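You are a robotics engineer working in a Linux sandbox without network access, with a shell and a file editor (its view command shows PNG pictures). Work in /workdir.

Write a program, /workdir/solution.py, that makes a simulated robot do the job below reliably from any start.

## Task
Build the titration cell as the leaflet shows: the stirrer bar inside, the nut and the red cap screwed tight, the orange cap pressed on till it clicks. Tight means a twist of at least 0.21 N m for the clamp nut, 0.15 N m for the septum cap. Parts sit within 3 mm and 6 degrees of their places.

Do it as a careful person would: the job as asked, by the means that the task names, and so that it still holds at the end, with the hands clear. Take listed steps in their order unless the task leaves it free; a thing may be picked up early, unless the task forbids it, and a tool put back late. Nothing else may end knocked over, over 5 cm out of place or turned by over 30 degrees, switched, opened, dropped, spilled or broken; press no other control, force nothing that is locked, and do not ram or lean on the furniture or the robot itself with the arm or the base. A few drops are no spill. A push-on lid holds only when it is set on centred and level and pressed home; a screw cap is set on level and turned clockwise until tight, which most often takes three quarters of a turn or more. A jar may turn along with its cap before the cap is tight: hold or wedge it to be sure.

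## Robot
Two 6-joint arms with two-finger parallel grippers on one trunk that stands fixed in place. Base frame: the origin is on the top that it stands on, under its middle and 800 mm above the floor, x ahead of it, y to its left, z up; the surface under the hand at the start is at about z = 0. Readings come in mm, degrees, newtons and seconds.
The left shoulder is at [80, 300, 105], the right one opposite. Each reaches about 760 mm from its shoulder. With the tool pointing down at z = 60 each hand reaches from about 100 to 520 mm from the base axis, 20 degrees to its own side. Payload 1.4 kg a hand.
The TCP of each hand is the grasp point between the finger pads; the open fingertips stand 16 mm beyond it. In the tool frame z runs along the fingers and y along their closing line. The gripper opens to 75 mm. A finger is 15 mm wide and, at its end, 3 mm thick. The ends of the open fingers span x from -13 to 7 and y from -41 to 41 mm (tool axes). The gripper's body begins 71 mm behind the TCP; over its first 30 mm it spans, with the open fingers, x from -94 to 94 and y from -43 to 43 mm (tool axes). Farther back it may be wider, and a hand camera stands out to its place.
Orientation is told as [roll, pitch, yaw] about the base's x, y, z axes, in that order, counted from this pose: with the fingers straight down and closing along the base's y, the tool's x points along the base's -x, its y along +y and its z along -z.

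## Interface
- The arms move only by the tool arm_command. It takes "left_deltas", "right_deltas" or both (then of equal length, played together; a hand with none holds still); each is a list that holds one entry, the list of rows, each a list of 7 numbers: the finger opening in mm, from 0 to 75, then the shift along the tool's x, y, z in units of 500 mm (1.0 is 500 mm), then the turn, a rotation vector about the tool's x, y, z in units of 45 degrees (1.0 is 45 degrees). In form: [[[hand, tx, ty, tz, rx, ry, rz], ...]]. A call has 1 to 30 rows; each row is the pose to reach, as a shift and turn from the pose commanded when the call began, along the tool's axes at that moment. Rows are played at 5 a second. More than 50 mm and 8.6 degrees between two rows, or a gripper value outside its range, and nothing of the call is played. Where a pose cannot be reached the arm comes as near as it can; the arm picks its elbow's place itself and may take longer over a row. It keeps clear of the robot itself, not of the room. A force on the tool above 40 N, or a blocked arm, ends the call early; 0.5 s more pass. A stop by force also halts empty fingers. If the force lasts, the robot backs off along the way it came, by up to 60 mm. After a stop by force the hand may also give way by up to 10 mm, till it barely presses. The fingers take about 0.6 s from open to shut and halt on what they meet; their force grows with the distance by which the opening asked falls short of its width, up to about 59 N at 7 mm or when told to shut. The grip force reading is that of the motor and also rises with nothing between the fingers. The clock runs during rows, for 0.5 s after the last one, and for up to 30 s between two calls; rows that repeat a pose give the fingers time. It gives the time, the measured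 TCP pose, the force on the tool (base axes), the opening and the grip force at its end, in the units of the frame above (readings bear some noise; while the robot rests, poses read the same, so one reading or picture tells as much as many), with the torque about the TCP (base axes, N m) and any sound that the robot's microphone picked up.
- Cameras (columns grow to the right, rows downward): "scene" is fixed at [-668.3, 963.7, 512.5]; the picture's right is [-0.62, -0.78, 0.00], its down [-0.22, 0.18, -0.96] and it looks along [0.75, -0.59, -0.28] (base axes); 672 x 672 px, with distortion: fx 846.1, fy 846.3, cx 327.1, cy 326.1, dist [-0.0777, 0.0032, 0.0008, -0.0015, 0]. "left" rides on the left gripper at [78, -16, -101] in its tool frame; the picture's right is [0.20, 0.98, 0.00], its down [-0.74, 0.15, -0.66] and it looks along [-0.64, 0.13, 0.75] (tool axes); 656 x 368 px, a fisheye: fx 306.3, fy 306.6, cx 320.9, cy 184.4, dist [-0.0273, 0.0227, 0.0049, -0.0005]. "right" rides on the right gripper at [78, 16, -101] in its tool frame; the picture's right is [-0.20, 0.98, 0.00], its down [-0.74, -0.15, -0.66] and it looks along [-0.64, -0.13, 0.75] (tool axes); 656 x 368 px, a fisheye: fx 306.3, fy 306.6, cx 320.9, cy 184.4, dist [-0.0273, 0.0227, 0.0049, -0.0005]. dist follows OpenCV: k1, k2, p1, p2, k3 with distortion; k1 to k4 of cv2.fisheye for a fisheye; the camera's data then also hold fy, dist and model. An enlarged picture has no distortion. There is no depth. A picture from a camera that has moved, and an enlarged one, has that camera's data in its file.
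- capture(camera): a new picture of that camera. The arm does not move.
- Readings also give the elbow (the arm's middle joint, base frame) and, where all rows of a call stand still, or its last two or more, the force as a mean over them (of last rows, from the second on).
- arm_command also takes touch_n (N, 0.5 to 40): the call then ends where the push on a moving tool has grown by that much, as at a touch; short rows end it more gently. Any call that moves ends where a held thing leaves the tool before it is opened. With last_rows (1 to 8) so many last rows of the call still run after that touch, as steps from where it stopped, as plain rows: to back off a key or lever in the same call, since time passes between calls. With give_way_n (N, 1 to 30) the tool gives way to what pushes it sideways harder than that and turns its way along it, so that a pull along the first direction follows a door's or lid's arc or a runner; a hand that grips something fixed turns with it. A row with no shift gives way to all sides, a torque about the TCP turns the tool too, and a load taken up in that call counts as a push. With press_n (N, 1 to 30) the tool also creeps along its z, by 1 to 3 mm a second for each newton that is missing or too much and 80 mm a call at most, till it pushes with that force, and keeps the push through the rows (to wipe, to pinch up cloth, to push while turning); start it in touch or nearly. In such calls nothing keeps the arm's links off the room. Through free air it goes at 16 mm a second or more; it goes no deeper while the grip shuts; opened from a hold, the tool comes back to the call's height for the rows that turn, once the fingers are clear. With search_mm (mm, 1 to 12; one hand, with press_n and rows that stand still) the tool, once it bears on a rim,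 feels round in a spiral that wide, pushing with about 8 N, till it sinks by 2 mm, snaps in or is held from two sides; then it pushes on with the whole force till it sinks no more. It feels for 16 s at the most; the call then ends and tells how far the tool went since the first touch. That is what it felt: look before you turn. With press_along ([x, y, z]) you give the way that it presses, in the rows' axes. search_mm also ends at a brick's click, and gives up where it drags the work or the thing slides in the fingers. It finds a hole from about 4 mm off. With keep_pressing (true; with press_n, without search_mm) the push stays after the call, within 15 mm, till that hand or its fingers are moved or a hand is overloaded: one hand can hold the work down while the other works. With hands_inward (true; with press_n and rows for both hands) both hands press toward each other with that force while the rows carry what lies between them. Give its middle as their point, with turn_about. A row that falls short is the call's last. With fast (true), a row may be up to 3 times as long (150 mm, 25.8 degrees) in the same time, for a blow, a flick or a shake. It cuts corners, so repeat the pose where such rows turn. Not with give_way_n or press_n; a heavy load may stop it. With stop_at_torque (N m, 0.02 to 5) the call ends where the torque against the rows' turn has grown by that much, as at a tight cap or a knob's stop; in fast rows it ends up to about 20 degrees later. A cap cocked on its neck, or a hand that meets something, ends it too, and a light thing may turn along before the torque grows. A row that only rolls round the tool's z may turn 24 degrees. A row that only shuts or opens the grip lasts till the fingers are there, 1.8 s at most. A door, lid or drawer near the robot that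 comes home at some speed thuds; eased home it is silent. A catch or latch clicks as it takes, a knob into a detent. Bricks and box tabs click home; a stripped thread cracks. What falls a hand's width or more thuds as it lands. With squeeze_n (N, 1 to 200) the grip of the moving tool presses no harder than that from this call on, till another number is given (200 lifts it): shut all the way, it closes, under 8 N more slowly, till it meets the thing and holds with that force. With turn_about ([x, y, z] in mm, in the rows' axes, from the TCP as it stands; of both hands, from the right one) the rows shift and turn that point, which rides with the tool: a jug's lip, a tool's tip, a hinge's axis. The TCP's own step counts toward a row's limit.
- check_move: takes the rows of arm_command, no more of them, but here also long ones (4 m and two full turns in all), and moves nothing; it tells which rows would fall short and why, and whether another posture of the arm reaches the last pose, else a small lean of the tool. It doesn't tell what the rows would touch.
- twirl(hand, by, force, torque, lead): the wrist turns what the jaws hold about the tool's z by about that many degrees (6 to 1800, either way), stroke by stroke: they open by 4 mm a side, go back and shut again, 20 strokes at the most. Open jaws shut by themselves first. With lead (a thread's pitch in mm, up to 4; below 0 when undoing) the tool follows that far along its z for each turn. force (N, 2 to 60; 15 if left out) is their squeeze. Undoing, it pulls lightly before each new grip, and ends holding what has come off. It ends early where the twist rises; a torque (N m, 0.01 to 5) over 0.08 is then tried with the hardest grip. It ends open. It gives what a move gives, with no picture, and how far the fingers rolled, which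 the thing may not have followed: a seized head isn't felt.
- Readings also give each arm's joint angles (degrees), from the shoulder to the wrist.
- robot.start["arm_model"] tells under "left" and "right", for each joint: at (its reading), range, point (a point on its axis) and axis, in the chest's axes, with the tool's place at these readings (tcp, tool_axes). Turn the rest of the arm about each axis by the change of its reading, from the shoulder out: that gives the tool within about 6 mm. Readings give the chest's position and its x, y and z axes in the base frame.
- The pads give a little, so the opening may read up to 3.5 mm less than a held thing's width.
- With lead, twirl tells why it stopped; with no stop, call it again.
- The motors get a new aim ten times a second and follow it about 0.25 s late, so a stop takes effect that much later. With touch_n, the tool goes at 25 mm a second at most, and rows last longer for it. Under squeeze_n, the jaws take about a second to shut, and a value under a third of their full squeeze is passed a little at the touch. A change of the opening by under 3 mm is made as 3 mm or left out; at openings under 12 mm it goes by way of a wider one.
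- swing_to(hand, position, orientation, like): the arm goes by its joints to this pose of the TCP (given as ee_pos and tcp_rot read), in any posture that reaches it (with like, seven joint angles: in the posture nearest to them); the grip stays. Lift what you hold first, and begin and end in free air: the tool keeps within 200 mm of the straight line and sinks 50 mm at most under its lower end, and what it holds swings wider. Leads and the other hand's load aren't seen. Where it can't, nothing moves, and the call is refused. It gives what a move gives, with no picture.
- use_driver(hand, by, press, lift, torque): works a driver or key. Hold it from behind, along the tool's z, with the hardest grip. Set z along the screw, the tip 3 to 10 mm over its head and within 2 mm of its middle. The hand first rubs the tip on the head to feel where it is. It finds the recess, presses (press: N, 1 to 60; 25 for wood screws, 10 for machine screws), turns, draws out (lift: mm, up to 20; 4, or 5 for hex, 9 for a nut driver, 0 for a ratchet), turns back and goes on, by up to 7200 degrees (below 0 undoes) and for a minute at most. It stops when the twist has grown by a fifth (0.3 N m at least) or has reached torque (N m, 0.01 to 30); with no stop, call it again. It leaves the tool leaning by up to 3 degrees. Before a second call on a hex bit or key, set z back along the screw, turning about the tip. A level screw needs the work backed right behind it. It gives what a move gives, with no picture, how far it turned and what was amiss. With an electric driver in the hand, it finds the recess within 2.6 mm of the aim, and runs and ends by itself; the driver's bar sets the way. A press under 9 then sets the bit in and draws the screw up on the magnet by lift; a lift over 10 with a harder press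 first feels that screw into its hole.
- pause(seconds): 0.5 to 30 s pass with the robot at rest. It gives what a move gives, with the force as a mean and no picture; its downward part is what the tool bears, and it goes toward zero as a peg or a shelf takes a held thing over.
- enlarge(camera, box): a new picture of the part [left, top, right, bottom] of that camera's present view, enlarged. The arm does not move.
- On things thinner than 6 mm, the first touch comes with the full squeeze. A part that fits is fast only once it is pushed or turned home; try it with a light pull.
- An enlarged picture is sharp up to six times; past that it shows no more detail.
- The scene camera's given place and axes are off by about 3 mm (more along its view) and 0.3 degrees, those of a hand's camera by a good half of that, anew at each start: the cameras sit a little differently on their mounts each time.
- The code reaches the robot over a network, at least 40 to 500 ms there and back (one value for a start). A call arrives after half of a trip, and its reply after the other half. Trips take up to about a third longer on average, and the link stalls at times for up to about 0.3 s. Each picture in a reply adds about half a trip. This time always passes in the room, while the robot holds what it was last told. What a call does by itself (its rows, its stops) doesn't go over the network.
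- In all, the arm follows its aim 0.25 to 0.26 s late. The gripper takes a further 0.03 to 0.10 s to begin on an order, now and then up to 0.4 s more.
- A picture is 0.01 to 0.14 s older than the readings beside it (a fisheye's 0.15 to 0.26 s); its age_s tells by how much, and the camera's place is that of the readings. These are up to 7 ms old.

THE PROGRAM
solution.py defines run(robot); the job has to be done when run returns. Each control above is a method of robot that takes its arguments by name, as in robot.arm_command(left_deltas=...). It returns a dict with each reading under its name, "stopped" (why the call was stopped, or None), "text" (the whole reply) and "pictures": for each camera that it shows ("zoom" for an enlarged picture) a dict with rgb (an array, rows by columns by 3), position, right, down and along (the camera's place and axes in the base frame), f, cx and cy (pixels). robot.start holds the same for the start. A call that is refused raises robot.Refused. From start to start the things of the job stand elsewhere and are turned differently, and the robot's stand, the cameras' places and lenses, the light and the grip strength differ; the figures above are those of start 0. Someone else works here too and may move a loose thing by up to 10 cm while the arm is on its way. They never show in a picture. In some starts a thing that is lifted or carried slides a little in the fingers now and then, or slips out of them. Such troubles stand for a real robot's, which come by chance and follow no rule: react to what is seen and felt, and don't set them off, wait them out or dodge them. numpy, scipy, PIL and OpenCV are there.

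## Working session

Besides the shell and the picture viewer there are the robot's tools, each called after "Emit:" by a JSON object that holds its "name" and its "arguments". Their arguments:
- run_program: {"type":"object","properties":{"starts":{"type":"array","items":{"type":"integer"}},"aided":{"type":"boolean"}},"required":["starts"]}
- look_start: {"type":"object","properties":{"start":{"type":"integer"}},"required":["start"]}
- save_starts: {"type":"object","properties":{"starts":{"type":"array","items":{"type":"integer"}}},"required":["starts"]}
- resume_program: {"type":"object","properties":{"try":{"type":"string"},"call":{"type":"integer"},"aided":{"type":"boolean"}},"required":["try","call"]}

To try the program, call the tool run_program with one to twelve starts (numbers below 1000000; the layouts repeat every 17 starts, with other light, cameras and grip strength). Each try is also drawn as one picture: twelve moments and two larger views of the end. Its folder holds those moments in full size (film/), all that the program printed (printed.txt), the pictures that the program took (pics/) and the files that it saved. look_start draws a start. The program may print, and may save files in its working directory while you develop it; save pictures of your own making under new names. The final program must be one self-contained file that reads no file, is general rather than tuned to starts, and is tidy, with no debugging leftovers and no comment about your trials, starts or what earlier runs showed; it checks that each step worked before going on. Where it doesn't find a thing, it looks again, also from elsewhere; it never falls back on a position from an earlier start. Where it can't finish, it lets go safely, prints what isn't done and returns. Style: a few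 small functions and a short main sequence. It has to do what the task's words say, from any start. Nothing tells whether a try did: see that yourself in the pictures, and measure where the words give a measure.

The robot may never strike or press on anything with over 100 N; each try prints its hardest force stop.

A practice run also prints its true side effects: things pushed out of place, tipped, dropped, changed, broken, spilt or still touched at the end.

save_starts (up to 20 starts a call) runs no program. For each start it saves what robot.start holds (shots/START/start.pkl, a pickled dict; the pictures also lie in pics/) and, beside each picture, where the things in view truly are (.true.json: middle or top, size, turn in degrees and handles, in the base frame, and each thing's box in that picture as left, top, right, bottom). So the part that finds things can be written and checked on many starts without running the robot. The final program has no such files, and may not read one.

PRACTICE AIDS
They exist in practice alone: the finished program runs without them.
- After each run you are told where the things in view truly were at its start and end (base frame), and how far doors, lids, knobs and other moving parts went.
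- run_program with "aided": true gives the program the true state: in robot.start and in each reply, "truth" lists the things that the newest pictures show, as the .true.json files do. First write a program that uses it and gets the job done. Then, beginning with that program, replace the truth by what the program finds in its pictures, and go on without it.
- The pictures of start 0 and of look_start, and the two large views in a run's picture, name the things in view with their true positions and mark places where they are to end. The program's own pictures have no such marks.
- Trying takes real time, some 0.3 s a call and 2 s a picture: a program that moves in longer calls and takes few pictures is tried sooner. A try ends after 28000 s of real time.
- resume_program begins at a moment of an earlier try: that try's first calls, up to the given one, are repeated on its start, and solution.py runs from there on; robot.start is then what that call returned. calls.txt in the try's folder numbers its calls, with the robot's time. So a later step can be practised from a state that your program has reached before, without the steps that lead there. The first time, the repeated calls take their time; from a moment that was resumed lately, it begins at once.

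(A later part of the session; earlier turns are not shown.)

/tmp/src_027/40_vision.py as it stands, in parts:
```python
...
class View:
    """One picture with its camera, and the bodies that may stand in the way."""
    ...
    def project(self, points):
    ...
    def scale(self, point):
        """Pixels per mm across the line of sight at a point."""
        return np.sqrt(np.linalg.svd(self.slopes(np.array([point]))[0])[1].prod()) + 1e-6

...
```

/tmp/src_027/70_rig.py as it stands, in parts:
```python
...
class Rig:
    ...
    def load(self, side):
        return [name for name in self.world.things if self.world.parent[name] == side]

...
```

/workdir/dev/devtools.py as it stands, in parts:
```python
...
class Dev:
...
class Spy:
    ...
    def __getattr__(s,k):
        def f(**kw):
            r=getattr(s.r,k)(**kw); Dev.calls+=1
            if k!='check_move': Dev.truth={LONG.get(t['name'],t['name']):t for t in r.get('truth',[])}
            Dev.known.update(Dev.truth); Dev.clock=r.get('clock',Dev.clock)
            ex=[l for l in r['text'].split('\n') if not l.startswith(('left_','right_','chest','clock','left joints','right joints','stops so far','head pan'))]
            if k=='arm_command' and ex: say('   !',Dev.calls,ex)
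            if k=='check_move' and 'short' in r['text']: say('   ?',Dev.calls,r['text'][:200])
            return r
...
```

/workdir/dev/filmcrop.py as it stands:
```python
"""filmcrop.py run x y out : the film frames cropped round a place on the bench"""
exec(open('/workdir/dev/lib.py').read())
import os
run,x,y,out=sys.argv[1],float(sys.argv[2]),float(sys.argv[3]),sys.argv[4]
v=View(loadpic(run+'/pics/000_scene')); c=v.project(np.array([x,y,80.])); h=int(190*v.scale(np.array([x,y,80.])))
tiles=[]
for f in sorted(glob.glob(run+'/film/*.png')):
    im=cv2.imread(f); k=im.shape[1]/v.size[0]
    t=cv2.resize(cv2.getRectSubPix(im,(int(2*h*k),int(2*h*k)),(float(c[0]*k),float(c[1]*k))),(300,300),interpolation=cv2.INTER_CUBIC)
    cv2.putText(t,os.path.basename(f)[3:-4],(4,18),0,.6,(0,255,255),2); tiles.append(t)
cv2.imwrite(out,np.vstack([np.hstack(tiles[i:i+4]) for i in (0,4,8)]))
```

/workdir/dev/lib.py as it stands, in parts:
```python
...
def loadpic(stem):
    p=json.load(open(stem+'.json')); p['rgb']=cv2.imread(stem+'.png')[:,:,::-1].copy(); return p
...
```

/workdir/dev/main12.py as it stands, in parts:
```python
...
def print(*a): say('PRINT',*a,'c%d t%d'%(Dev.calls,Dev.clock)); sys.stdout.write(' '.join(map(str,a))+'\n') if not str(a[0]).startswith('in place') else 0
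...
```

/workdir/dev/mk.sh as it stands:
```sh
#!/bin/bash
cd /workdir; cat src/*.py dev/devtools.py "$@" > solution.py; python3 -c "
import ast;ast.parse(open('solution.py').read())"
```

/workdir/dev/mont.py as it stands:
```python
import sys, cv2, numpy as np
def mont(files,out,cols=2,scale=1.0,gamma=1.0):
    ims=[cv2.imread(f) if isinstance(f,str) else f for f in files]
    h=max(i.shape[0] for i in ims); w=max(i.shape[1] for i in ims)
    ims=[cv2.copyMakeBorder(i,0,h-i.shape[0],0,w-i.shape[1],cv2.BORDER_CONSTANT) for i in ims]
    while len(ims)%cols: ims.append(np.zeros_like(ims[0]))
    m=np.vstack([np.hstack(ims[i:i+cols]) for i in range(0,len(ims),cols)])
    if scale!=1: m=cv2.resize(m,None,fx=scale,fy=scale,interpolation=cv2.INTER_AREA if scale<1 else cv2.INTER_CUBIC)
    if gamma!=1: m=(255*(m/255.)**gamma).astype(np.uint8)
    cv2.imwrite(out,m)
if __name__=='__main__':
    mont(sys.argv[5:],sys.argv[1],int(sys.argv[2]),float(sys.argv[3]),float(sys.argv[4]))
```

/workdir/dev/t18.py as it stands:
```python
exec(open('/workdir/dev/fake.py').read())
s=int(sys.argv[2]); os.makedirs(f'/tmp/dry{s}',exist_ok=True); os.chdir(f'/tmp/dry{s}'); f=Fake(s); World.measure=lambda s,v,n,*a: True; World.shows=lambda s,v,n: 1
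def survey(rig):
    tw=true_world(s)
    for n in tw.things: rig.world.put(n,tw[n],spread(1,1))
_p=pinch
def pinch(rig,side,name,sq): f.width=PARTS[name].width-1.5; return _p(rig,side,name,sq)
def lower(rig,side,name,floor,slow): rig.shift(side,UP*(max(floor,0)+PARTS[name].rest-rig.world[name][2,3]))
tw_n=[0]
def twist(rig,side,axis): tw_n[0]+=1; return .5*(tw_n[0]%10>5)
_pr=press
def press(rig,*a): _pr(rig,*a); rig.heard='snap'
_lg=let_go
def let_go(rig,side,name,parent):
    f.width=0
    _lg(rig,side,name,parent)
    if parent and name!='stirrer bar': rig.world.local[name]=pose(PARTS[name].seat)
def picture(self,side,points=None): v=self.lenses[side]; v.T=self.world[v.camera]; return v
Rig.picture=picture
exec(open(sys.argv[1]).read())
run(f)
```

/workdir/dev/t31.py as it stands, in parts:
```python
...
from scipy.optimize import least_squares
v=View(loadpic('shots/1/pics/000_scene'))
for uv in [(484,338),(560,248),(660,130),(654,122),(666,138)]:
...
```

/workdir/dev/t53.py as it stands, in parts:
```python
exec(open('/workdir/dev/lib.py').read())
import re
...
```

View /tmp/f309.png

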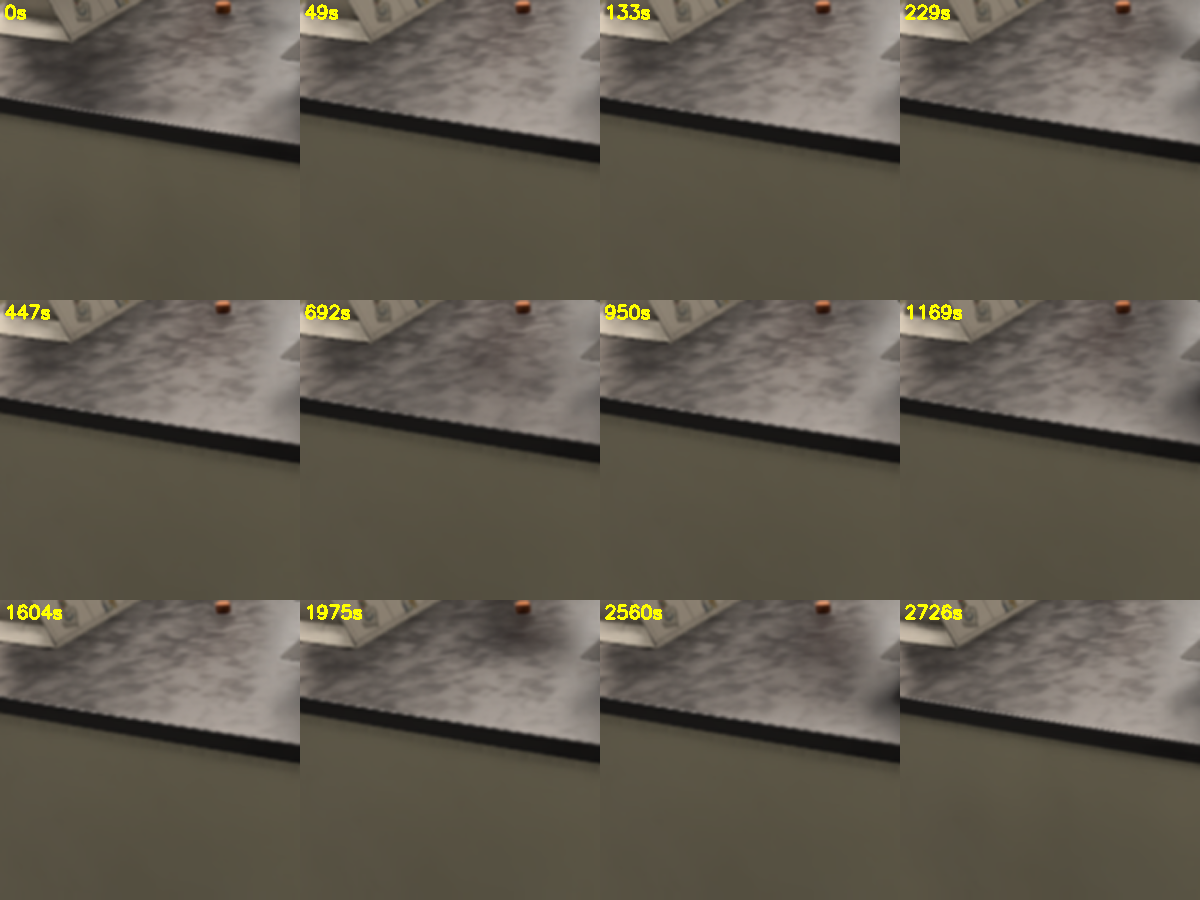

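```bash
cd /workdir && python3 - <<'EOF'
import cv2
print(cv2.imread('runs/029_start309/film/00_0s.png').shape)
s=open('dev/filmcrop.py').read().replace("k=im.shape[1]/v.size[0]","k=im.shape[0]/v.size[1]")
open('dev/filmcrop.py','w').write(s)
EOF
python3 dev/filmcrop.py runs/029_start309 430 -90 /tmp/f309.png
```

```text
(400, 640, 3)
```

View /tmp/f309.png

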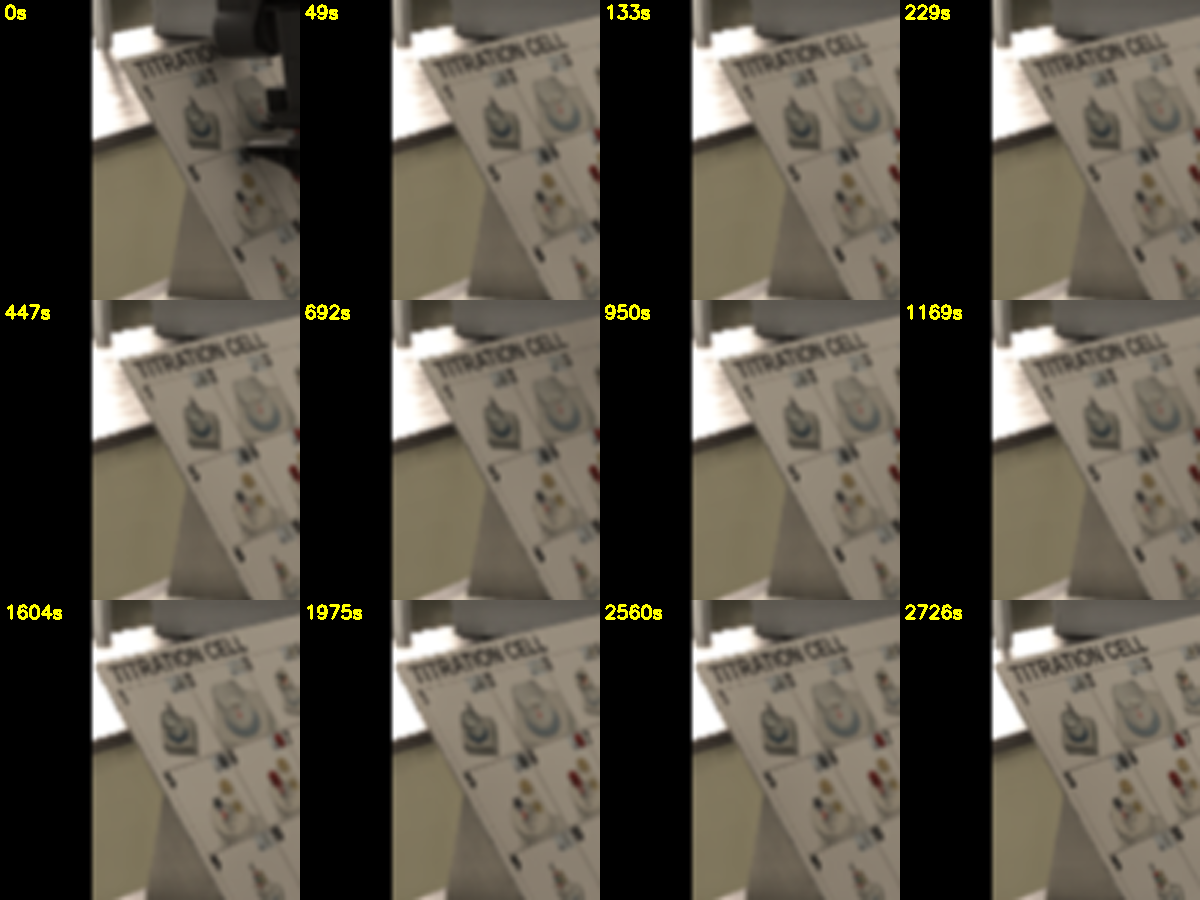

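```bash
cd /workdir && cat > dev/filmcrop.py <<'EOF'
"""filmcrop.py out run:x:y ... : the film frames cropped round a place on the bench, a row pair per run"""
exec(open('/workdir/dev/lib.py').read())
import os
rows=[]
for a in sys.argv[2:]:
    run,x,y=a.split(':'); p=np.array([float(x),float(y),70.])
    v=View(loadpic(run+'/pics/000_scene')); c=v.project(p); h=170*v.scale(p); tiles=[]
    for f in sorted(glob.glob(run+'/film/*.png')):
        im=cv2.imread(f); k=im.shape[0]/v.size[1]; pad=(im.shape[1]-v.size[0]*k)/2
        t=cv2.resize(cv2.getRectSubPix(im,(int(2*h*k),int(1.5*h*k)),(float(c[0]*k+pad),float(c[1]*k))),(220,165),interpolation=cv2.INTER_CUBIC)
        cv2.putText(t,run[-3:]+' '+os.path.basename(f)[3:-4],(4,14),0,.5,(0,255,255),1); tiles.append(t)
    rows+=[np.hstack(tiles[:6]),np.hstack(tiles[6:])]
cv2.imwrite(sys.argv[1],np.vstack(rows))
EOF
python3 dev/filmcrop.py /tmp/fa.png runs/029_start309:430:-90 runs/029_start312:380:-70 runs/029_start313:346:30 runs/029_start315:350:-130
```

```text
(no output)
```

View /tmp/fa.png

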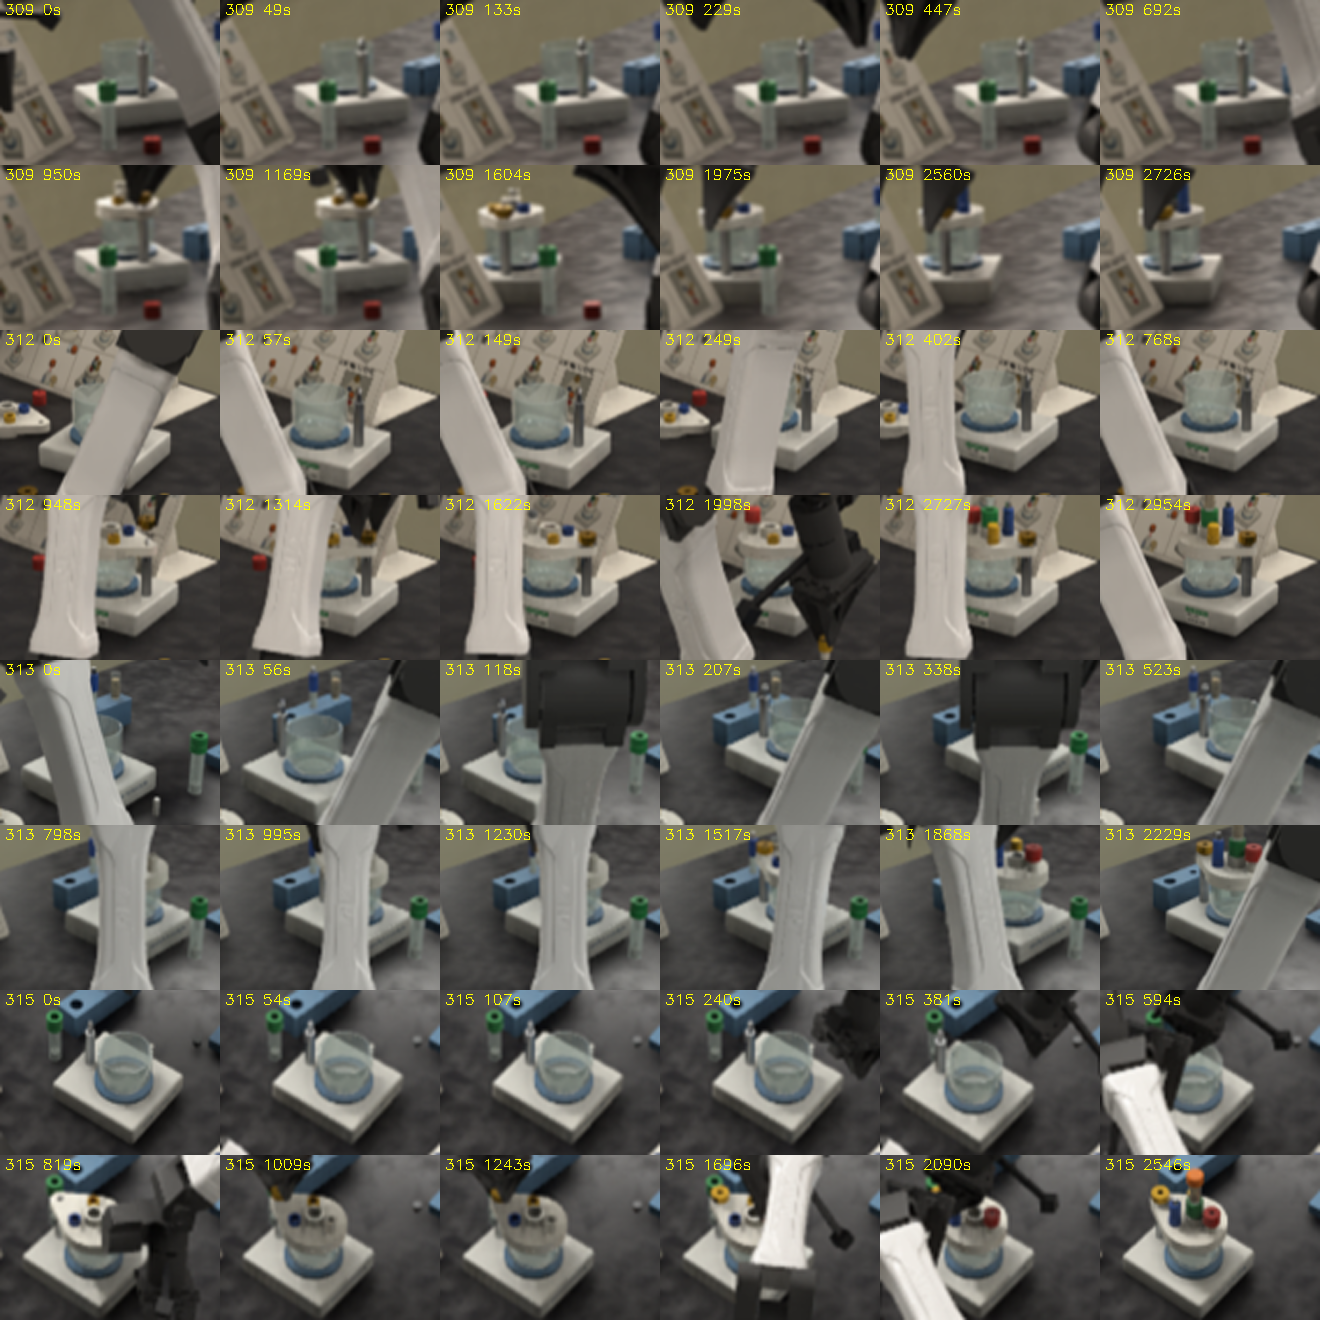

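```bash
cd /workdir && python3 - <<'EOF'
import glob,json,os
r='runs/029_start309'
calls={int(l.split()[0]):(float(l.split()[1]),l.split()[3]) for l in open(r+'/calls.txt')}
pics={int(os.path.basename(f).split('_')[0]):f for f in glob.glob(r+'/pics/*.json')}
out=''
for c,(t,n) in calls.items():
    if 1330<t<1620:
        if c in pics: out+='\n%d %.0fs %s %s |'%(c,t,n[:3],[round(x) for x in json.load(open(pics[c]))['position']])
        else: out+=' %s%.0f'%(n[0],t)
print(out)
EOF
```

```text
 a1331 a1333 a1337 e1337
728 1339s arm [243, -106, 198] | a1340 a1341 a1342 a1343 a1345 a1348 a1350
736 1350s arm [244, -106, 191] | e1350 a1353 a1354 a1355 a1357 a1358 a1359 a1360 a1361
746 1362s arm [241, -106, 200] | a1363 a1364 a1365 a1366 a1367 a1368 a1369
754 1370s arm [263, -41, 193] | a1372 a1374 e1374 a1380 c1380 c1380 c1380 c1380 c1380 c1381 c1381 c1381 c1381 a1385 c1386 c1386 a1390 a1391 a1392 a1394 a1394 a1396 a1397 c1397 a1404 a1410 a1411 c1411 a1415 c1419 a1424 e1424
787 1429s che [238, -106, 200] | a1434 e1434 c1436 a1442 a1444 c1444 c1444 a1448 c1448
797 1450s che [258, -41, 186] | a1452 c1452 c1453 a1460 c1462 a1465 e1465 c1470 a1473 e1473 c1476 a1481 e1481 c1483 a1489 a1494 c1494 e1495 e1496 e1496
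818 1498s che [273, -11, 230] | a1505 a1511 c1511 e1512 c1514 a1520 a1526 e1526 c1528 a1535 e1535 c1536 a1543 e1543 c1545 a1552 a1555 e1555 c1557 a1564 e1564 c1566 a1573 a1577 e1577 c1578 a1585 e1585
847 1590s arm [162, -128, 201] | c1590 c1591
850 1591s che [341, -380, 202] | c1591 c1592 c1592 c1592
855 1592s che [255, 221, 326] | c1592 a1596
858 1597s che [161, 56, 359] | c1597 c1597
861 1597s che [101, 13, 376] | c1600 a1604 a1605 c1606
866 1606s che [312, -195, 253] | c1606 c1606
869 1606s che [142, -362, 233] | c1606 c1606
872 1606s che [62, -587, 247] | c1607 a1611 c1615
876 1619s arm [-86, -145, 243] |
```

```bash
cd /workdir && cat > dev/timeline.py <<'EOF'
"""timeline.py run t0 t1 [out.png] : calls and pictures of an unaided try between two times"""
import glob,json,os,sys,cv2,numpy as np
r,t0,t1=sys.argv[1],float(sys.argv[2]),float(sys.argv[3])
pics=[f for f in sorted(glob.glob(r+'/pics/*.json'),key=lambda f:int(os.path.basename(f).split('_')[0])) if not os.path.basename(f).startswith('000')]
out='';tiles=[]
for l in open(r+'/calls.txt'):
    c,t,_,n=l.split()[:4]; t=float(t); f=pics.pop(0) if n in('capture','enlarge') else None
    if t0<t<t1:
        if f:
            j=json.load(open(f)); out+='\n%s %.0fs %s %s |'%(c,t,os.path.basename(f)[:-5],[round(x) for x in j['position']])
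            im=cv2.imread(f[:-4]+'png'); k=min(260/im.shape[1],200/im.shape[0]); im=cv2.resize(im,None,fx=k,fy=k,interpolation=cv2.INTER_AREA)
            tile=np.zeros((200,260,3),np.uint8); tile[:im.shape[0],:im.shape[1]]=im; cv2.putText(tile,'%s %.0fs'%(c,t),(4,16),0,.55,(0,255,255),2); tiles.append(tile)
        elif n!='check_move': out+=' %s:%.0f'%(c,t)
        else: out+=' c'
print(out)
if len(sys.argv)>4:
    tiles+=[tiles[0]*0]*(-len(tiles)%5); cv2.imwrite(sys.argv[4],np.vstack([np.hstack(tiles[i:i+5]) for i in range(0,len(tiles),5)]))
EOF
python3 dev/timeline.py runs/029_start309 1340 1560 /tmp/t309.png
```

```text
 730:1341 731:1342 732:1343 733:1345 734:1348 735:1350 736:1350
737 1350s 797_zoom [258, -41, 186] | 738:1353 739:1354 740:1355 741:1357 742:1358 743:1359 744:1360 745:1361 746:1362 747:1363 748:1364 749:1365 750:1366 751:1367 752:1368 753:1369 754:1370 755:1372 756:1374
757 1374s 818_zoom [273, -11, 230] | 758:1380 c c c c c c c c c 768:1385 c c 771:1390 772:1391 773:1392 774:1394 775:1394 776:1396 777:1397 c 779:1404 780:1410 781:1411 c 783:1415 c 785:1424
786 1424s 847_zoom [162, -128, 201] | c 788:1434
789 1434s 850_zoom [341, -380, 202] | c 791:1442 792:1444
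793 1444s 855_left [255, 221, 326] | c 795:1448
796 1448s 858_left [161, 56, 359] | c 798:1452
799 1452s 861_left [101, 13, 376] | c 801:1460 c 803:1465
804 1465s 866_zoom [312, -195, 253] | c 806:1473
807 1473s 869_zoom [142, -362, 233] | c 809:1481
810 1481s 872_zoom [62, -587, 247] | c 812:1489 813:1494
814 1494s 876_right [-86, -145, 243] |
815 1495s 877_zoom [-86, -145, 243] |
816 1496s 878_zoom [-86, -145, 243] |
817 1496s 879_zoom [-86, -145, 243] | c 819:1505 820:1511
821 1511s 883_right [-48, -561, 251] |
822 1512s 884_zoom [-48, -561, 251] | c 824:1520 825:1526
826 1526s 889_zoom [-73, -154, 241] | c 828:1535
829 1535s 892_zoom [330, -61, 237] | c 831:1543
832 1543s 895_zoom [-72, -145, 241] | c 834:1552 835:1555
836 1555s 899_zoom [243, -581, 248] | c
```

View /tmp/t309.png

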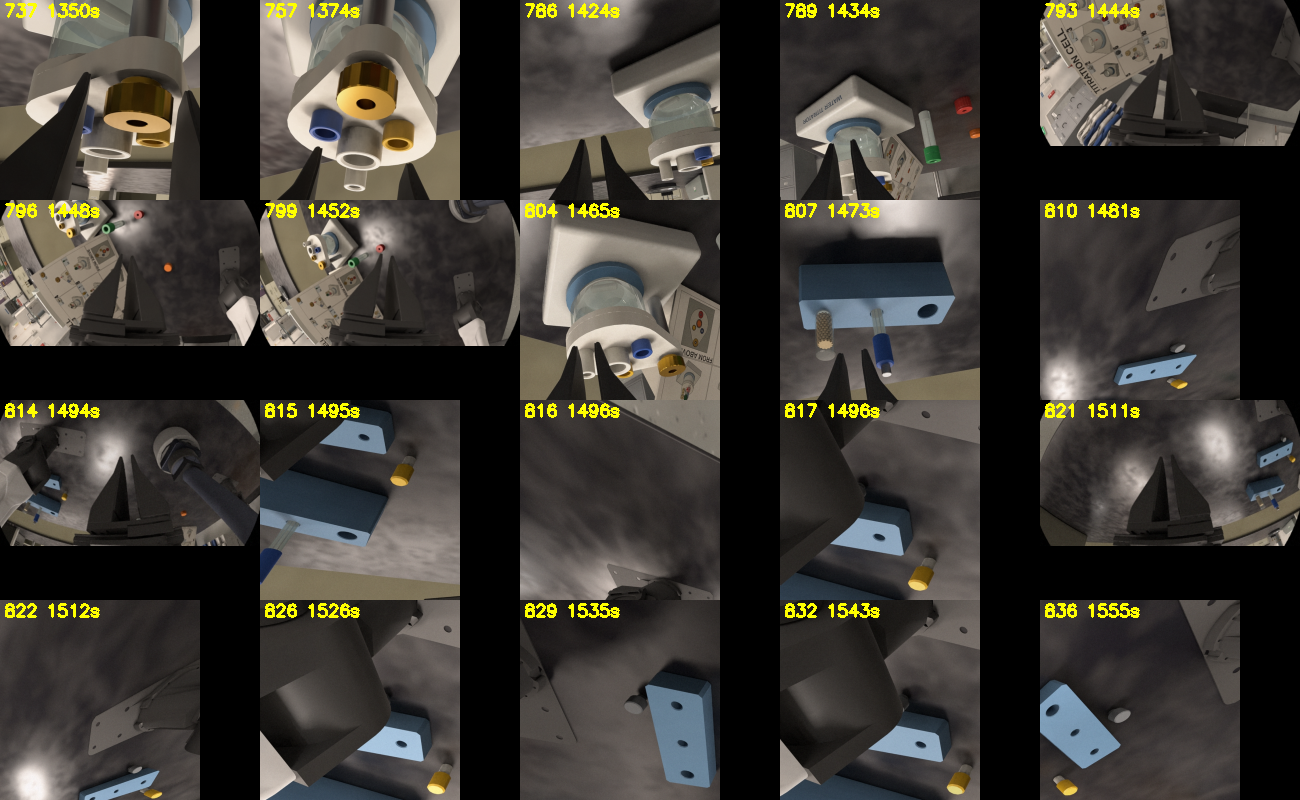

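```bash
cd /workdir && sed -n 1,50p dev/devtools.py | cut -c1-330
```

```text
def heading(v): return np.degrees(np.arctan2(v[1], v[0]))


# ---- development only
import json, pickle, sys, time, os
np.set_printoptions(precision=1,suppress=True,linewidth=200)
LONG={'titration stand':'stand','cell lid':'lid','blue indicator electrode':'blue electrode','green generator electrode':'green electrode','septum cap':'red cap','drying tube cap':'orange cap'}
def truth_pose(t):
    n=LONG.get(t['name'],t['name']); off={'stand':9.7,'lid':16}.get(n,0); h=t['size'][2]
    return n,pose(t['centre'])@spin(t['yaw'])@pose(R=rot([t['tilt'],0,0]))@pose([0,-off,-h/2 if t['tilt'] else t['foot_top_z'][0]-t['centre'][2]])
def overlay(view,bodies,k=1,step=1.0,im=None):
    if im is None: im=cv2.resize(view.rgb[:,:,::-1].copy(),None,fx=k,fy=k,interpolation=cv2.INTER_CUBIC)
    for solids,T in bodies:
        _,uv,_=view.outline(solids,T,max(step,6/k/view.scale(T[:3,3])))
        for u,v in uv: cv2.circle(im,(int(((u+.5)*k-.5)*16),int(((v+.5)*k-.5)*16)),10,(255,0,255),-1,cv2.LINE_AA,4)
    return im
class Dev:
    n=0; clock=0; calls=0; truth={}; known={}; quiet=False; verbose=True; log=None
import builtins
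def say(*a): builtins.print(*a,file=Dev.log,flush=True)
class Spy:
    def __init__(s,r): s.r=r; s.start=r.start; s.Refused=r.Refused
    def __getattr__(s,k):
        def f(**kw):
            r=getattr(s.r,k)(**kw); Dev.calls+=1
            if k!='check_move': Dev.truth={LONG.get(t['name'],t['name']):t for t in r.get('truth',[])}
            Dev.known.update(Dev.truth); Dev.clock=r.get('clock',Dev.clock)
            ex=[l for l in r['text'].split('\n') if not l.startswith(('left_','right_','chest','clock','left joints','right joints','stops so far','head pan'))]
            if k=='arm_command' and ex: say('   !',Dev.calls,ex)
            if k=='check_move' and 'short' in r['text']: say('   ?',Dev.calls,r['text'][:200])
            return r
        return f
def instrument(robot):
    Dev.log=open('log.txt','w'); os.makedirs('dbg',exist_ok=True)
    pic,match,learn=Rig.picture,World.match,World.learn
    def picture(self,side,points=None):
        v=pic(self,side,points); Dev.n+=1; v.id=Dev.n; v.im=v.rgb[:,:,::-1].copy()
        w=self.world; state=dict(flaws=w.flaws,read=w.read,opening=w.opening,parent=w.parent,local=w.local,P=w.P.astype(np.float64))
        cv2.imwrite('dbg/%03d.png'%v.id,v.im)
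        pickle.dump(dict(state=state,lens={k:x for k,x in v.lens.items() if k!='rgb'},camera=v.camera,truth=Dev.truth,call=Dev.calls),open('dbg/%03d.pkl'%v.id,'wb'))
        return v
    def m(self,view,name,*a,**k):
        share,les=match(self,view,name,*a,**k)
        if Dev.quiet: return share,les
        if les is not None:
            T=nudged(self[name],les[2])
            if share>SEEN*0.6: overlay(view,[(PARTS[name].solids,T)],im=view.im); cv2.imwrite('dbg/%03d.jpg'%view.id,view.im)
            t=Dev.truth.get(name); err=(carry(self[name],PARTS[name].middle*[0,1,1])-t['centre']) if t else ''
            say('  p%d %s %s %.2f'%(view.id,view.camera[0],name,share),les[2],'chi %.0f'%(les[2]@np.linalg.solve(les[1],les[2])),'est-true',err,t['tilt'] if t else '')
        else: say('  p%d %s %s none'%(view.id,view.camera[0],name))
```

```bash
cd /workdir && python3 dev/timeline.py runs/029_start313 100 215 /tmp/t313.png | cut -c1-110
```

```text
 46:102 47:104
48 104s 062_left [257, 219, 327] | c 50:108
51 108s 066_left [162, 55, 358] | c 53:111
54 111s 069_left [101, 11, 378] | c 56:118 57:123
58 123s 074_left [297, 342, 341] | c 60:127
61 127s 078_left [280, 461, 363] | c 63:131 c 65:138 66:140
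67 140s 085_right [259, -220, 326] | c 69:144
70 144s 088_right [167, -54, 357] | c 72:147
73 147s 092_right [101, -10, 376] | c 75:154 76:160
77 160s 097_right [296, -342, 341] | c 79:163
80 163s 100_right [283, -461, 361] | c 82:167 c 84:177
85 177s 106_zoom [178, 226, 259] | c 87:185
88 185s 110_zoom [122, 77, 246] | c 90:194
91 194s 113_zoom [283, 286, 245] | c 93:200 c 95:207
96 207s 120_zoom [274, -69, 237] | c 98:213
99 213s 123_zoom [157, -380, 216] | c
```

View /tmp/t313.png

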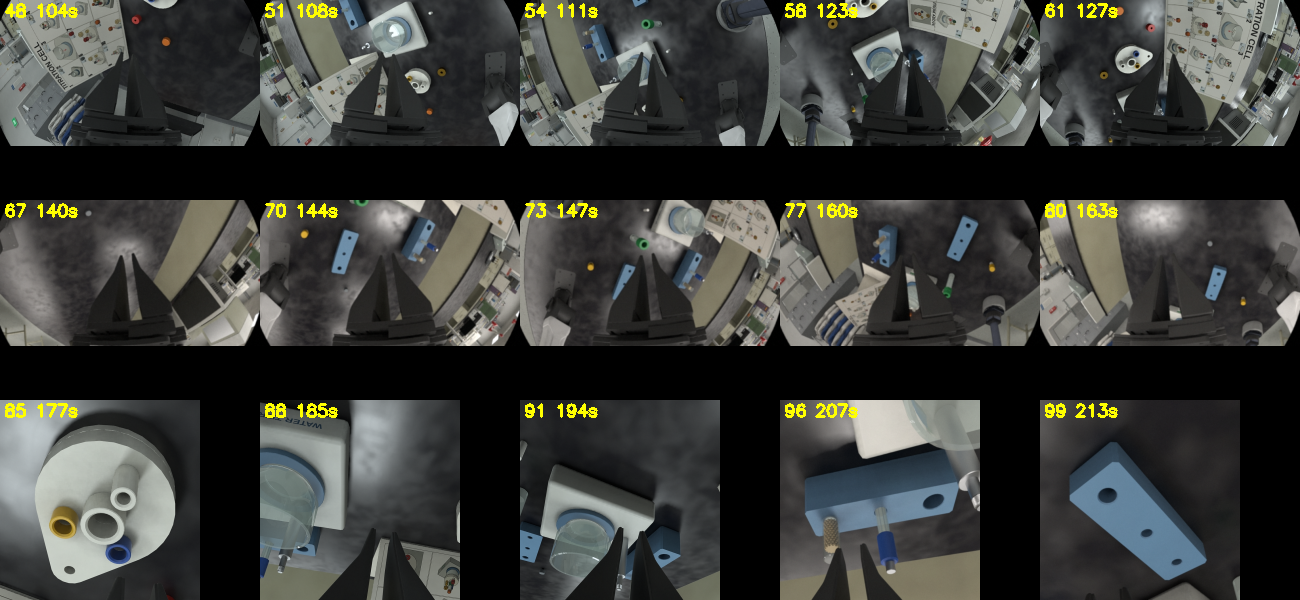

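```bash
cd /workdir && python3 - <<'EOF'
s=open('dev/devtools.py').read()
s=s.replace("""            if k=='arm_command' and ex:""","""            if k=='arm_command':
                with open('trace.pkl','ab') as fh: pickle.dump((Dev.calls,kw,{a:b for a,b in r.items() if a not in('pictures','text')}),fh)
            if k=='arm_command' and ex:""")
open('dev/devtools.py','w').write(s)
EOF
dev/mk.sh dev/main12.py; python3 dev/t18.py /workdir/dev/main12.py 3 > /tmp/d3.txt 2>&1; grep -c 'in place' /tmp/dry3/log.txt; ls -la /tmp/dry3/trace.pkl
```

```text
10
-rw-r--r-- 1 agent agent 328036 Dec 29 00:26 /tmp/dry3/trace.pkl
```

Emit:
{"name": "run_program", "arguments": {"starts": [309,313,312,307], "aided": true}}

```text
start 309: the program ran to its end; ended at 2106 s after 1026 calls; force stops 0; side effects: none; picture: runs/030_start309/film.png
truly, at the start (base frame, mm): titration stand middle [413.0, -133.0, 67.0], turned 46.0 degrees; cell lid middle [164.0, -134.0, 24.0], turned 110.0 degrees; stirrer bar middle [174.0, -418.0, 15.0], turned -109.0 degrees; septum middle [170.0, -309.0, 8.0], turned 16.0 degrees; yellow stopper middle [262.0, -258.0, 16.0], turned 120.0 degrees; blue indicator electrode middle [355.0, -371.0, 65.0], turned -105.0 degrees; green generator electrode middle [362.0, 50.0, 49.0], turned 25.0 degrees; drying tube middle [340.0, -425.0, 69.0], turned -105.0 degrees; clamp nut middle [-1.0, 147.0, 9.0], turned -30.0 degrees; septum cap middle [296.0, 45.0, 11.0], turned -119.0 degrees; drying tube cap middle [265.0, 229.0, 8.0], turned 47.0 degrees; leaflet middle [516.0, 239.0, 133.0], turned -88.0 degrees; electrode holder middle [355.0, -371.0, 25.0], turned -105.0 degrees; stopper holder middle [210.0, -340.0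, 11.0], turned -90.0 degrees
truly, at the end (base frame, mm): titration stand middle [286.0, -281.0, 67.0], turned 102.0 degrees; cell lid middle [281.0, -283.0, 129.0], turned 102.0 degrees; stirrer bar middle [309.0, -292.0, 50.0], turned 134.0 degrees; septum middle [160.0, -311.0, 8.0], turned 12.0 degrees; yellow stopper middle [315.0, -540.0, 9.0], turned -10.0 degrees; blue indicator electrode middle [340.0, -434.0, 65.0], turned -109.0 degrees; green generator electrode middle [362.0, 50.0, 49.0], turned 25.0 degrees; drying tube middle [325.0, -488.0, 69.0], turned -117.0 degrees; clamp nut middle [232.0, -293.0, 135.0], turned -132.0 degrees; septum cap middle [296.0, 45.0, 11.0], turned -119.0 degrees; drying tube cap middle [265.0, 229.0, 8.0], turned 47.0 degrees; electrode holder middle [340.0, -435.0, 25.0], turned -106.0 degrees; stopper holder middle [195.0, -342.0, 11.0], turned -79.0 degrees; leaflet middle [516.0, 239.0, 133.0], turned -88.0 degrees
tight: clamp nut, 0.40 N m
the stand is not where it was
the stand is lost; not done: septum, red cap, yellow stopper, blue electrode, green electrode, drying tube, orange cap

start 313: the program ran to its end; ended at 2150 s after 1189 calls; force stops 0; side effects: none; picture: runs/030_start313/film.png
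truly, at the start (base frame, mm): titration stand middle [346.0, 80.0, 67.0], turned -86.0 degrees; cell lid middle [356.0, 272.0, 24.0], turned -92.0 degrees; stirrer bar middle [228.0, 56.0, 15.0], turned 67.0 degrees; septum middle [309.0, -330.0, 8.0], turned -23.0 degrees; yellow stopper middle [134.0, -157.0, 16.0], turned 24.0 degrees; blue indicator electrode middle [489.0, -64.0, 65.0], turned -89.0 degrees; green generator electrode middle [232.0, -37.0, 49.0], turned -76.0 degrees; drying tube middle [490.0, -120.0, 69.0], turned -89.0 degrees; clamp nut middle [242.0, 242.0, 9.0], turned -34.0 degrees; septum cap middle [419.0, 368.0, 11.0], turned 90.0 degrees; drying tube cap middle [323.0, 434.0, 8.0], turned 144.0 degrees; leaflet middle [572.0, 343.0, 133.0], turned -90.0 degrees; stopper holder middle [260.0, -190.0, 11.0], turned -90.0 degrees; electrode holder middle [489.0, -64.0, 25.0], turned -89.0 degrees
truly, at the end (base frame, mm): titration stand middle [346.0, 80.0, 67.0], turned -86.0 degrees; cell lid middle [352.0, 80.0, 129.0], turned -86.0 degrees; stirrer bar middle [327.0, 85.0, 50.0], turned -125.0 degrees; yellow stopper middle [357.0, 58.0, 140.0], turned 56.0 degrees; blue indicator electrode middle [354.0, 102.0, 121.0], turned -67.0 degrees; green generator electrode middle [336.0, 78.0, 121.0], turned -123.0 degrees; drying tube middle [336.0, 78.0, 189.0], turned -57.0 degrees; clamp nut middle [402.0, 84.0, 135.0], turned -106.0 degrees; septum cap middle [305.0, 76.0, 155.0], turned 17.0 degrees; drying tube cap middle [336.0, 78.0, 219.0], turned 90.0 degrees; stopper holder middle [260.0, -190.0, 11.0], turned -90.0 degrees; leaflet middle [572.0, 343.0, 133.0], turned -90.0 degrees
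tight: clamp nut, 0.39 N m
tight: red cap, 0.41 N m
clicked: orange cap

start 312: the program ran to its end; ended at 2911 s after 1308 calls; force stops 0; side effects: none; picture: runs/030_start312/film.png
truly, at the start (base frame, mm): titration stand middle [353.0, -87.0, 67.0], turned -166.0 degrees; cell lid middle [339.0, 112.0, 24.0], turned -162.0 degrees; stirrer bar middle [187.0, -424.0, 15.0], turned -121.0 degrees; septum middle [170.0, -372.0, 8.0], turned 27.0 degrees; yellow stopper middle [290.0, -260.0, 16.0], turned 104.0 degrees; blue indicator electrode middle [478.0, -353.0, 65.0], turned -96.0 degrees; green generator electrode middle [311.0, -493.0, 49.0], turned 23.0 degrees; drying tube middle [472.0, -409.0, 69.0], turned -96.0 degrees; clamp nut middle [192.0, -93.0, 9.0], turned -179.0 degrees; septum cap middle [437.0, 162.0, 11.0], turned -22.0 degrees; drying tube cap middle [195.0, 69.0, 8.0], turned -97.0 degrees; leaflet middle [581.0, 155.0, 133.0], turned -89.0 degrees; stopper holder middle [260.0, -390.0, 11.0], turned -90.0 degrees; electrode holder middle [478.0, -353.0, 25.0], turned -96.0 degrees
truly, at the end (base frame, mm): titration stand middle [353.0, -87.0, 67.0], turned -166.0 degrees; cell lid middle [354.0, -93.0, 129.0], turned -165.0 degrees; stirrer bar middle [362.0, -92.0, 50.0], turned 132.0 degrees; septum middle [342.0, -48.0, 154.0], turned 143.0 degrees; yellow stopper middle [334.0, -102.0, 140.0], turned 148.0 degrees; blue indicator electrode middle [376.0, -91.0, 121.0], turned -49.0 degrees; green generator electrode middle [350.0, -78.0, 121.0], turned 64.0 degrees; drying tube middle [351.0, -77.0, 189.0], turned -52.0 degrees; clamp nut middle [367.0, -142.0, 135.0], turned 137.0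 degrees; septum cap middle [342.0, -47.0, 155.0], turned -63.0 degrees; drying tube cap middle [351.0, -77.0, 219.0], turned -112.0 degrees; stopper holder middle [260.0, -390.0, 11.0], turned -90.0 degrees; electrode holder middle [478.0, -353.0, 25.0], turned -96.0 degrees
tight: clamp nut, 0.40 N m
tight: red cap, 0.34 N m
the green electrode slipped out of the fingers
clicked: orange cap

start 307: the program ran to its end; ended at 2243 s after 1175 calls; force stops 0; side effects: none; picture: runs/030_start307/film.png
truly, at the start (base frame, mm): titration stand middle [173.0, -11.0, 67.0], turned 117.0 degrees; cell lid middle [331.0, 177.0, 24.0], turned -115.0 degrees; stirrer bar middle [301.0, -155.0, 15.0], turned -35.0 degrees; septum middle [438.0, -400.0, 8.0], turned -64.0 degrees; yellow stopper middle [545.0, -362.0, 16.0], turned -105.0 degrees; blue indicator electrode middle [391.0, -239.0, 65.0], turned -75.0 degrees; green generator electrode middle [519.0, -276.0, 49.0], turned 161.0 degrees; drying tube middle [406.0, -293.0, 69.0], turned -75.0 degrees; clamp nut middle [449.0, 243.0, 9.0], turned -92.0 degrees; septum cap middle [280.0, 390.0, 11.0], turned 50.0 degrees; drying tube cap middle [291.0, 294.0, 8.0], turned -4.0 degrees; electrode holder middle [391.0, -239.0, 25.0], turned -75.0 degrees; stopper holder middle [260.0, -290.0, 11.0], turned -90.0 degrees; leaflet middle [583.0, 218.0, 133.0], turned -90.0 degrees
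truly, at the end (base frame, mm): titration stand middle [173.0, -11.0, 67.0], turned 117.0 degrees; cell lid middle [167.0, -13.0, 129.0], turned 118.0 degrees; septum middle [209.0, 9.0, 154.0], turned -4.0 degrees; blue indicator electrode middle [174.0, -35.0, 121.0], turned -15.0 degrees; green generator electrode middle [182.0, -6.0, 121.0], turned -149.0 degrees; drying tube middle [182.0, -6.0, 189.0], turned -7.0 degrees; clamp nut middle [123.0, -36.0, 135.0], turned -170.0 degrees; septum cap middle [209.0, 8.0, 155.0], turned -34.0 degrees; drying tube cap middle [182.0, -6.0, 219.0], turned -105.0 degrees; stopper holder middle [260.0, -290.0, 11.0], turned -90.0 degrees; electrode holder middle [391.0, -239.0, 25.0], turned -75.0 degrees
tight: clamp nut, 0.41 N m
tight: red cap, 0.38 N m
clicked: orange cap
```

```bash
cd /workdir; awk '/== septum/{f=1} f' runs/030_start309/log.txt | head -40 | cut -c1-250
```

```text
== septum c703
plan left lean 52 stop None air 6
   ? 707 left hand would fall short: row 19, 20, 21, 22, 23, 24 (row 19: the arm would meet the other arm; short by 10.0 mm and 1.0 degrees; no clear posture reaches the last pose from here; it does with the t
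   ? 708 left hand would fall short: row 19, 20, 21, 22, 23, 24 (row 19: the arm would meet the other arm; short by 7.0 mm and 1.0 degrees; no clear posture reaches the last pose from here; it does with the to
   ? 709 left hand would fall short: row 20, 21, 22, 23, 24, 25 (row 20: the arm would meet the other arm; short by 11.0 mm and 1.0 degrees; no clear posture reaches the last pose from here; it does with the t
   ? 710 left hand would fall short: row 16, 17, 18, 19, 20, 21 (row 16: the arm would meet the other arm; short by 7.0 mm and 0.0 degrees; no clear posture reaches the last pose from here; it does with the to
   ? 711 left hand would fall short: row 19, 20, 21, 22, 23, 24 (row 19: the arm would meet the other arm; short by 10.0 mm and 1.0 degrees; no clear posture reaches the last pose from here; it does with the t
   ? 712 left hand would fall short: row 19, 20, 21, 22, 23, 24 (row 19: the arm would meet the other arm; short by 7.0 mm and 1.0 degrees; no clear posture reaches the last pose from here; it does with the to
   ? 713 left hand would fall short: row 20, 21, 22, 23, 24, 25 (row 20: the arm would meet the other arm; short by 11.0 mm and 1.0 degrees; no clear posture reaches the last pose from here; it does with the t
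   ? 714 left hand would fall short: row 16, 17, 18, 19, 20, 21 (row 16: the arm would meet the other arm; short by 7.0 mm and 0.0 degrees; no clear posture reaches the last pose from here; it does with the to
   ? 717 left hand would fall short: row 17, 18, 19, 20, 21, 22, 23, 24 (row 17: the arm would meet the other arm; short by 39.0 mm and 3.0 degrees; another posture of the arm reaches the last pose)
   ! 720 ['stopped in row 26 (left hand): the arm was blocked (hand on something outside); the commanded pose is now the measured one']
   F 720 [1.0, 7.1, 5.6] lag [0. 0. 0. 0. 0. 0.]
plan right lean 28 stop None air 6
   ? 726 right hand would fall short: row 16, 17, 18, 19, 20 (row 16: the arm would meet the robot's body; short by 21.0 mm and 0.0 degrees; no clear posture reaches the last pose from here; it does with the t
   ? 727 right hand would fall short: row 24, 25, 26 (row 24: the arm would meet the robot's body; short by 5.0 mm and 0.0 degrees; no clear posture reaches the last pose from here; it does with the tool turne
   ? 728 right hand would fall short: row 20, 21, 22, 23, 24 (row 20: the arm would meet the robot's body; short by 23.0 mm and 0.0 degrees; no clear posture reaches the last pose from here; it does with the t
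   ? 729 right hand would fall short: row 16, 17, 18, 19, 20 (row 16: the arm would meet the robot's body; short by 21.0 mm and 0.0 degrees; no clear posture reaches the last pose from here; it does with the t
   ? 730 right hand would fall short: row 24, 25, 26 (row 24: the arm would meet the robot's body; short by 5.0 mm and 0.0 degrees; no clear posture reaches the last pose from here; it does with the tool turne
   ? 731 right hand would fall short: row 20, 21, 22, 23, 24 (row 20: the arm would meet the robot's body; short by 23.0 mm and 0.0 degrees; no clear posture reaches the last pose from here; it does with the t
   ? 734 right hand would fall short: row 16, 17, 18, 19, 20 (row 16: the arm would meet the robot's body; short by 21.0 mm and 0.0 degrees; no clear posture reaches the last pose from here; it does with the t
   ? 735 right hand would fall short: row 24, 25, 26 (row 24: the arm would meet the robot's body; short by 5.0 mm and 0.0 degrees; no clear posture reaches the last pose from here; it does with the tool turne
   ? 736 right hand would fall short: row 20, 21, 22, 23, 24 (row 20: the arm would meet the robot's body; short by 23.0 mm and 0.0 degrees; no clear posture reaches the last pose from here; it does with the t
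plan right lean 28 stop None air 6
  p204 l stand 0.32 [-0.8 -1.9 -2.5  0.1  0.2  0. ] chi 1 est-true [127.2 153.7  -0.9] 0
  p204 l stand 0.32 [15.7  5.2 -8.8  1.3  0.6  2. ] chi 7 est-true [127.2 153.7  -0.9] 0
  p205 r stand 0.17 [-0.4 -2.5 -2.7 -0.1  0.5 -0.3] chi 3 est-true [127.2 153.7  -0.9] 0
  p205 r stand 0.15 [-2.4 -2.8 -4.8 -0.6  0.2 -0.3] chi 2 est-true [127.2 153.7  -0.9] 0
PRINT the stand is not where it was c744 t1392
   ! 747 ['right hand out of reach, approached as far as the arm can: row 7 (row 7: joint 4 at its end (1 is at the shoulder); short by 4.0 mm and 0.0 degrees)']
  p206 r stand 0.11 [-1.2 -6.8 -0.8 -0.6  0.4 -0.6] chi 19 est-true [127.2 153.7  -0.9] 0
  p206 r stand 0.10 [-3.2 -3.4 -4.  -0.7  1.1 -0.4] chi 3 est-true [127.2 153.7  -0.9] 0
  p207 r stand 0.12 [-3.2  1.   1.5  0.3  0.2  0.4] chi 6 est-true [127.2 153.7  -0.9] 0
  p207 r stand 0.13 [-2.7  7.1  7.1  1.3 -0.1  0.4] chi 8 est-true [127.2 153.7  -0.9] 0
inspect stand False c755
  p213 r electrode holder 0.26 [ 0.5 -3.7 -0.8 -0.4  0.  -0.1] chi 3 est-true [20.2 68.9 -0. ] 0
  p213 r electrode holder 0.30 [-13.5   4.   -6.9   1.    0.7  -0.5] chi 17 est-true [20.2 68.9 -0. ] 0
  p213 r stopper holder 0.22 [-4.8 -1.7  0.8 -0.2  0.6 -0.1] chi 8 est-true [19.4  3.5 -0.5] 0
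  p213 r stopper holder 0.27 [-6.7 -3.2 -1.3 -0.3  0.7  0.6] chi 4 est-true [19.4  3.5 -0.5] 0
  p214 r stopper holder 0.28 [-3.7 -1.4 -0.3 -0.1  0.3 -0.3] chi 3 est-true [19.4  3.5 -0.5] 0
```

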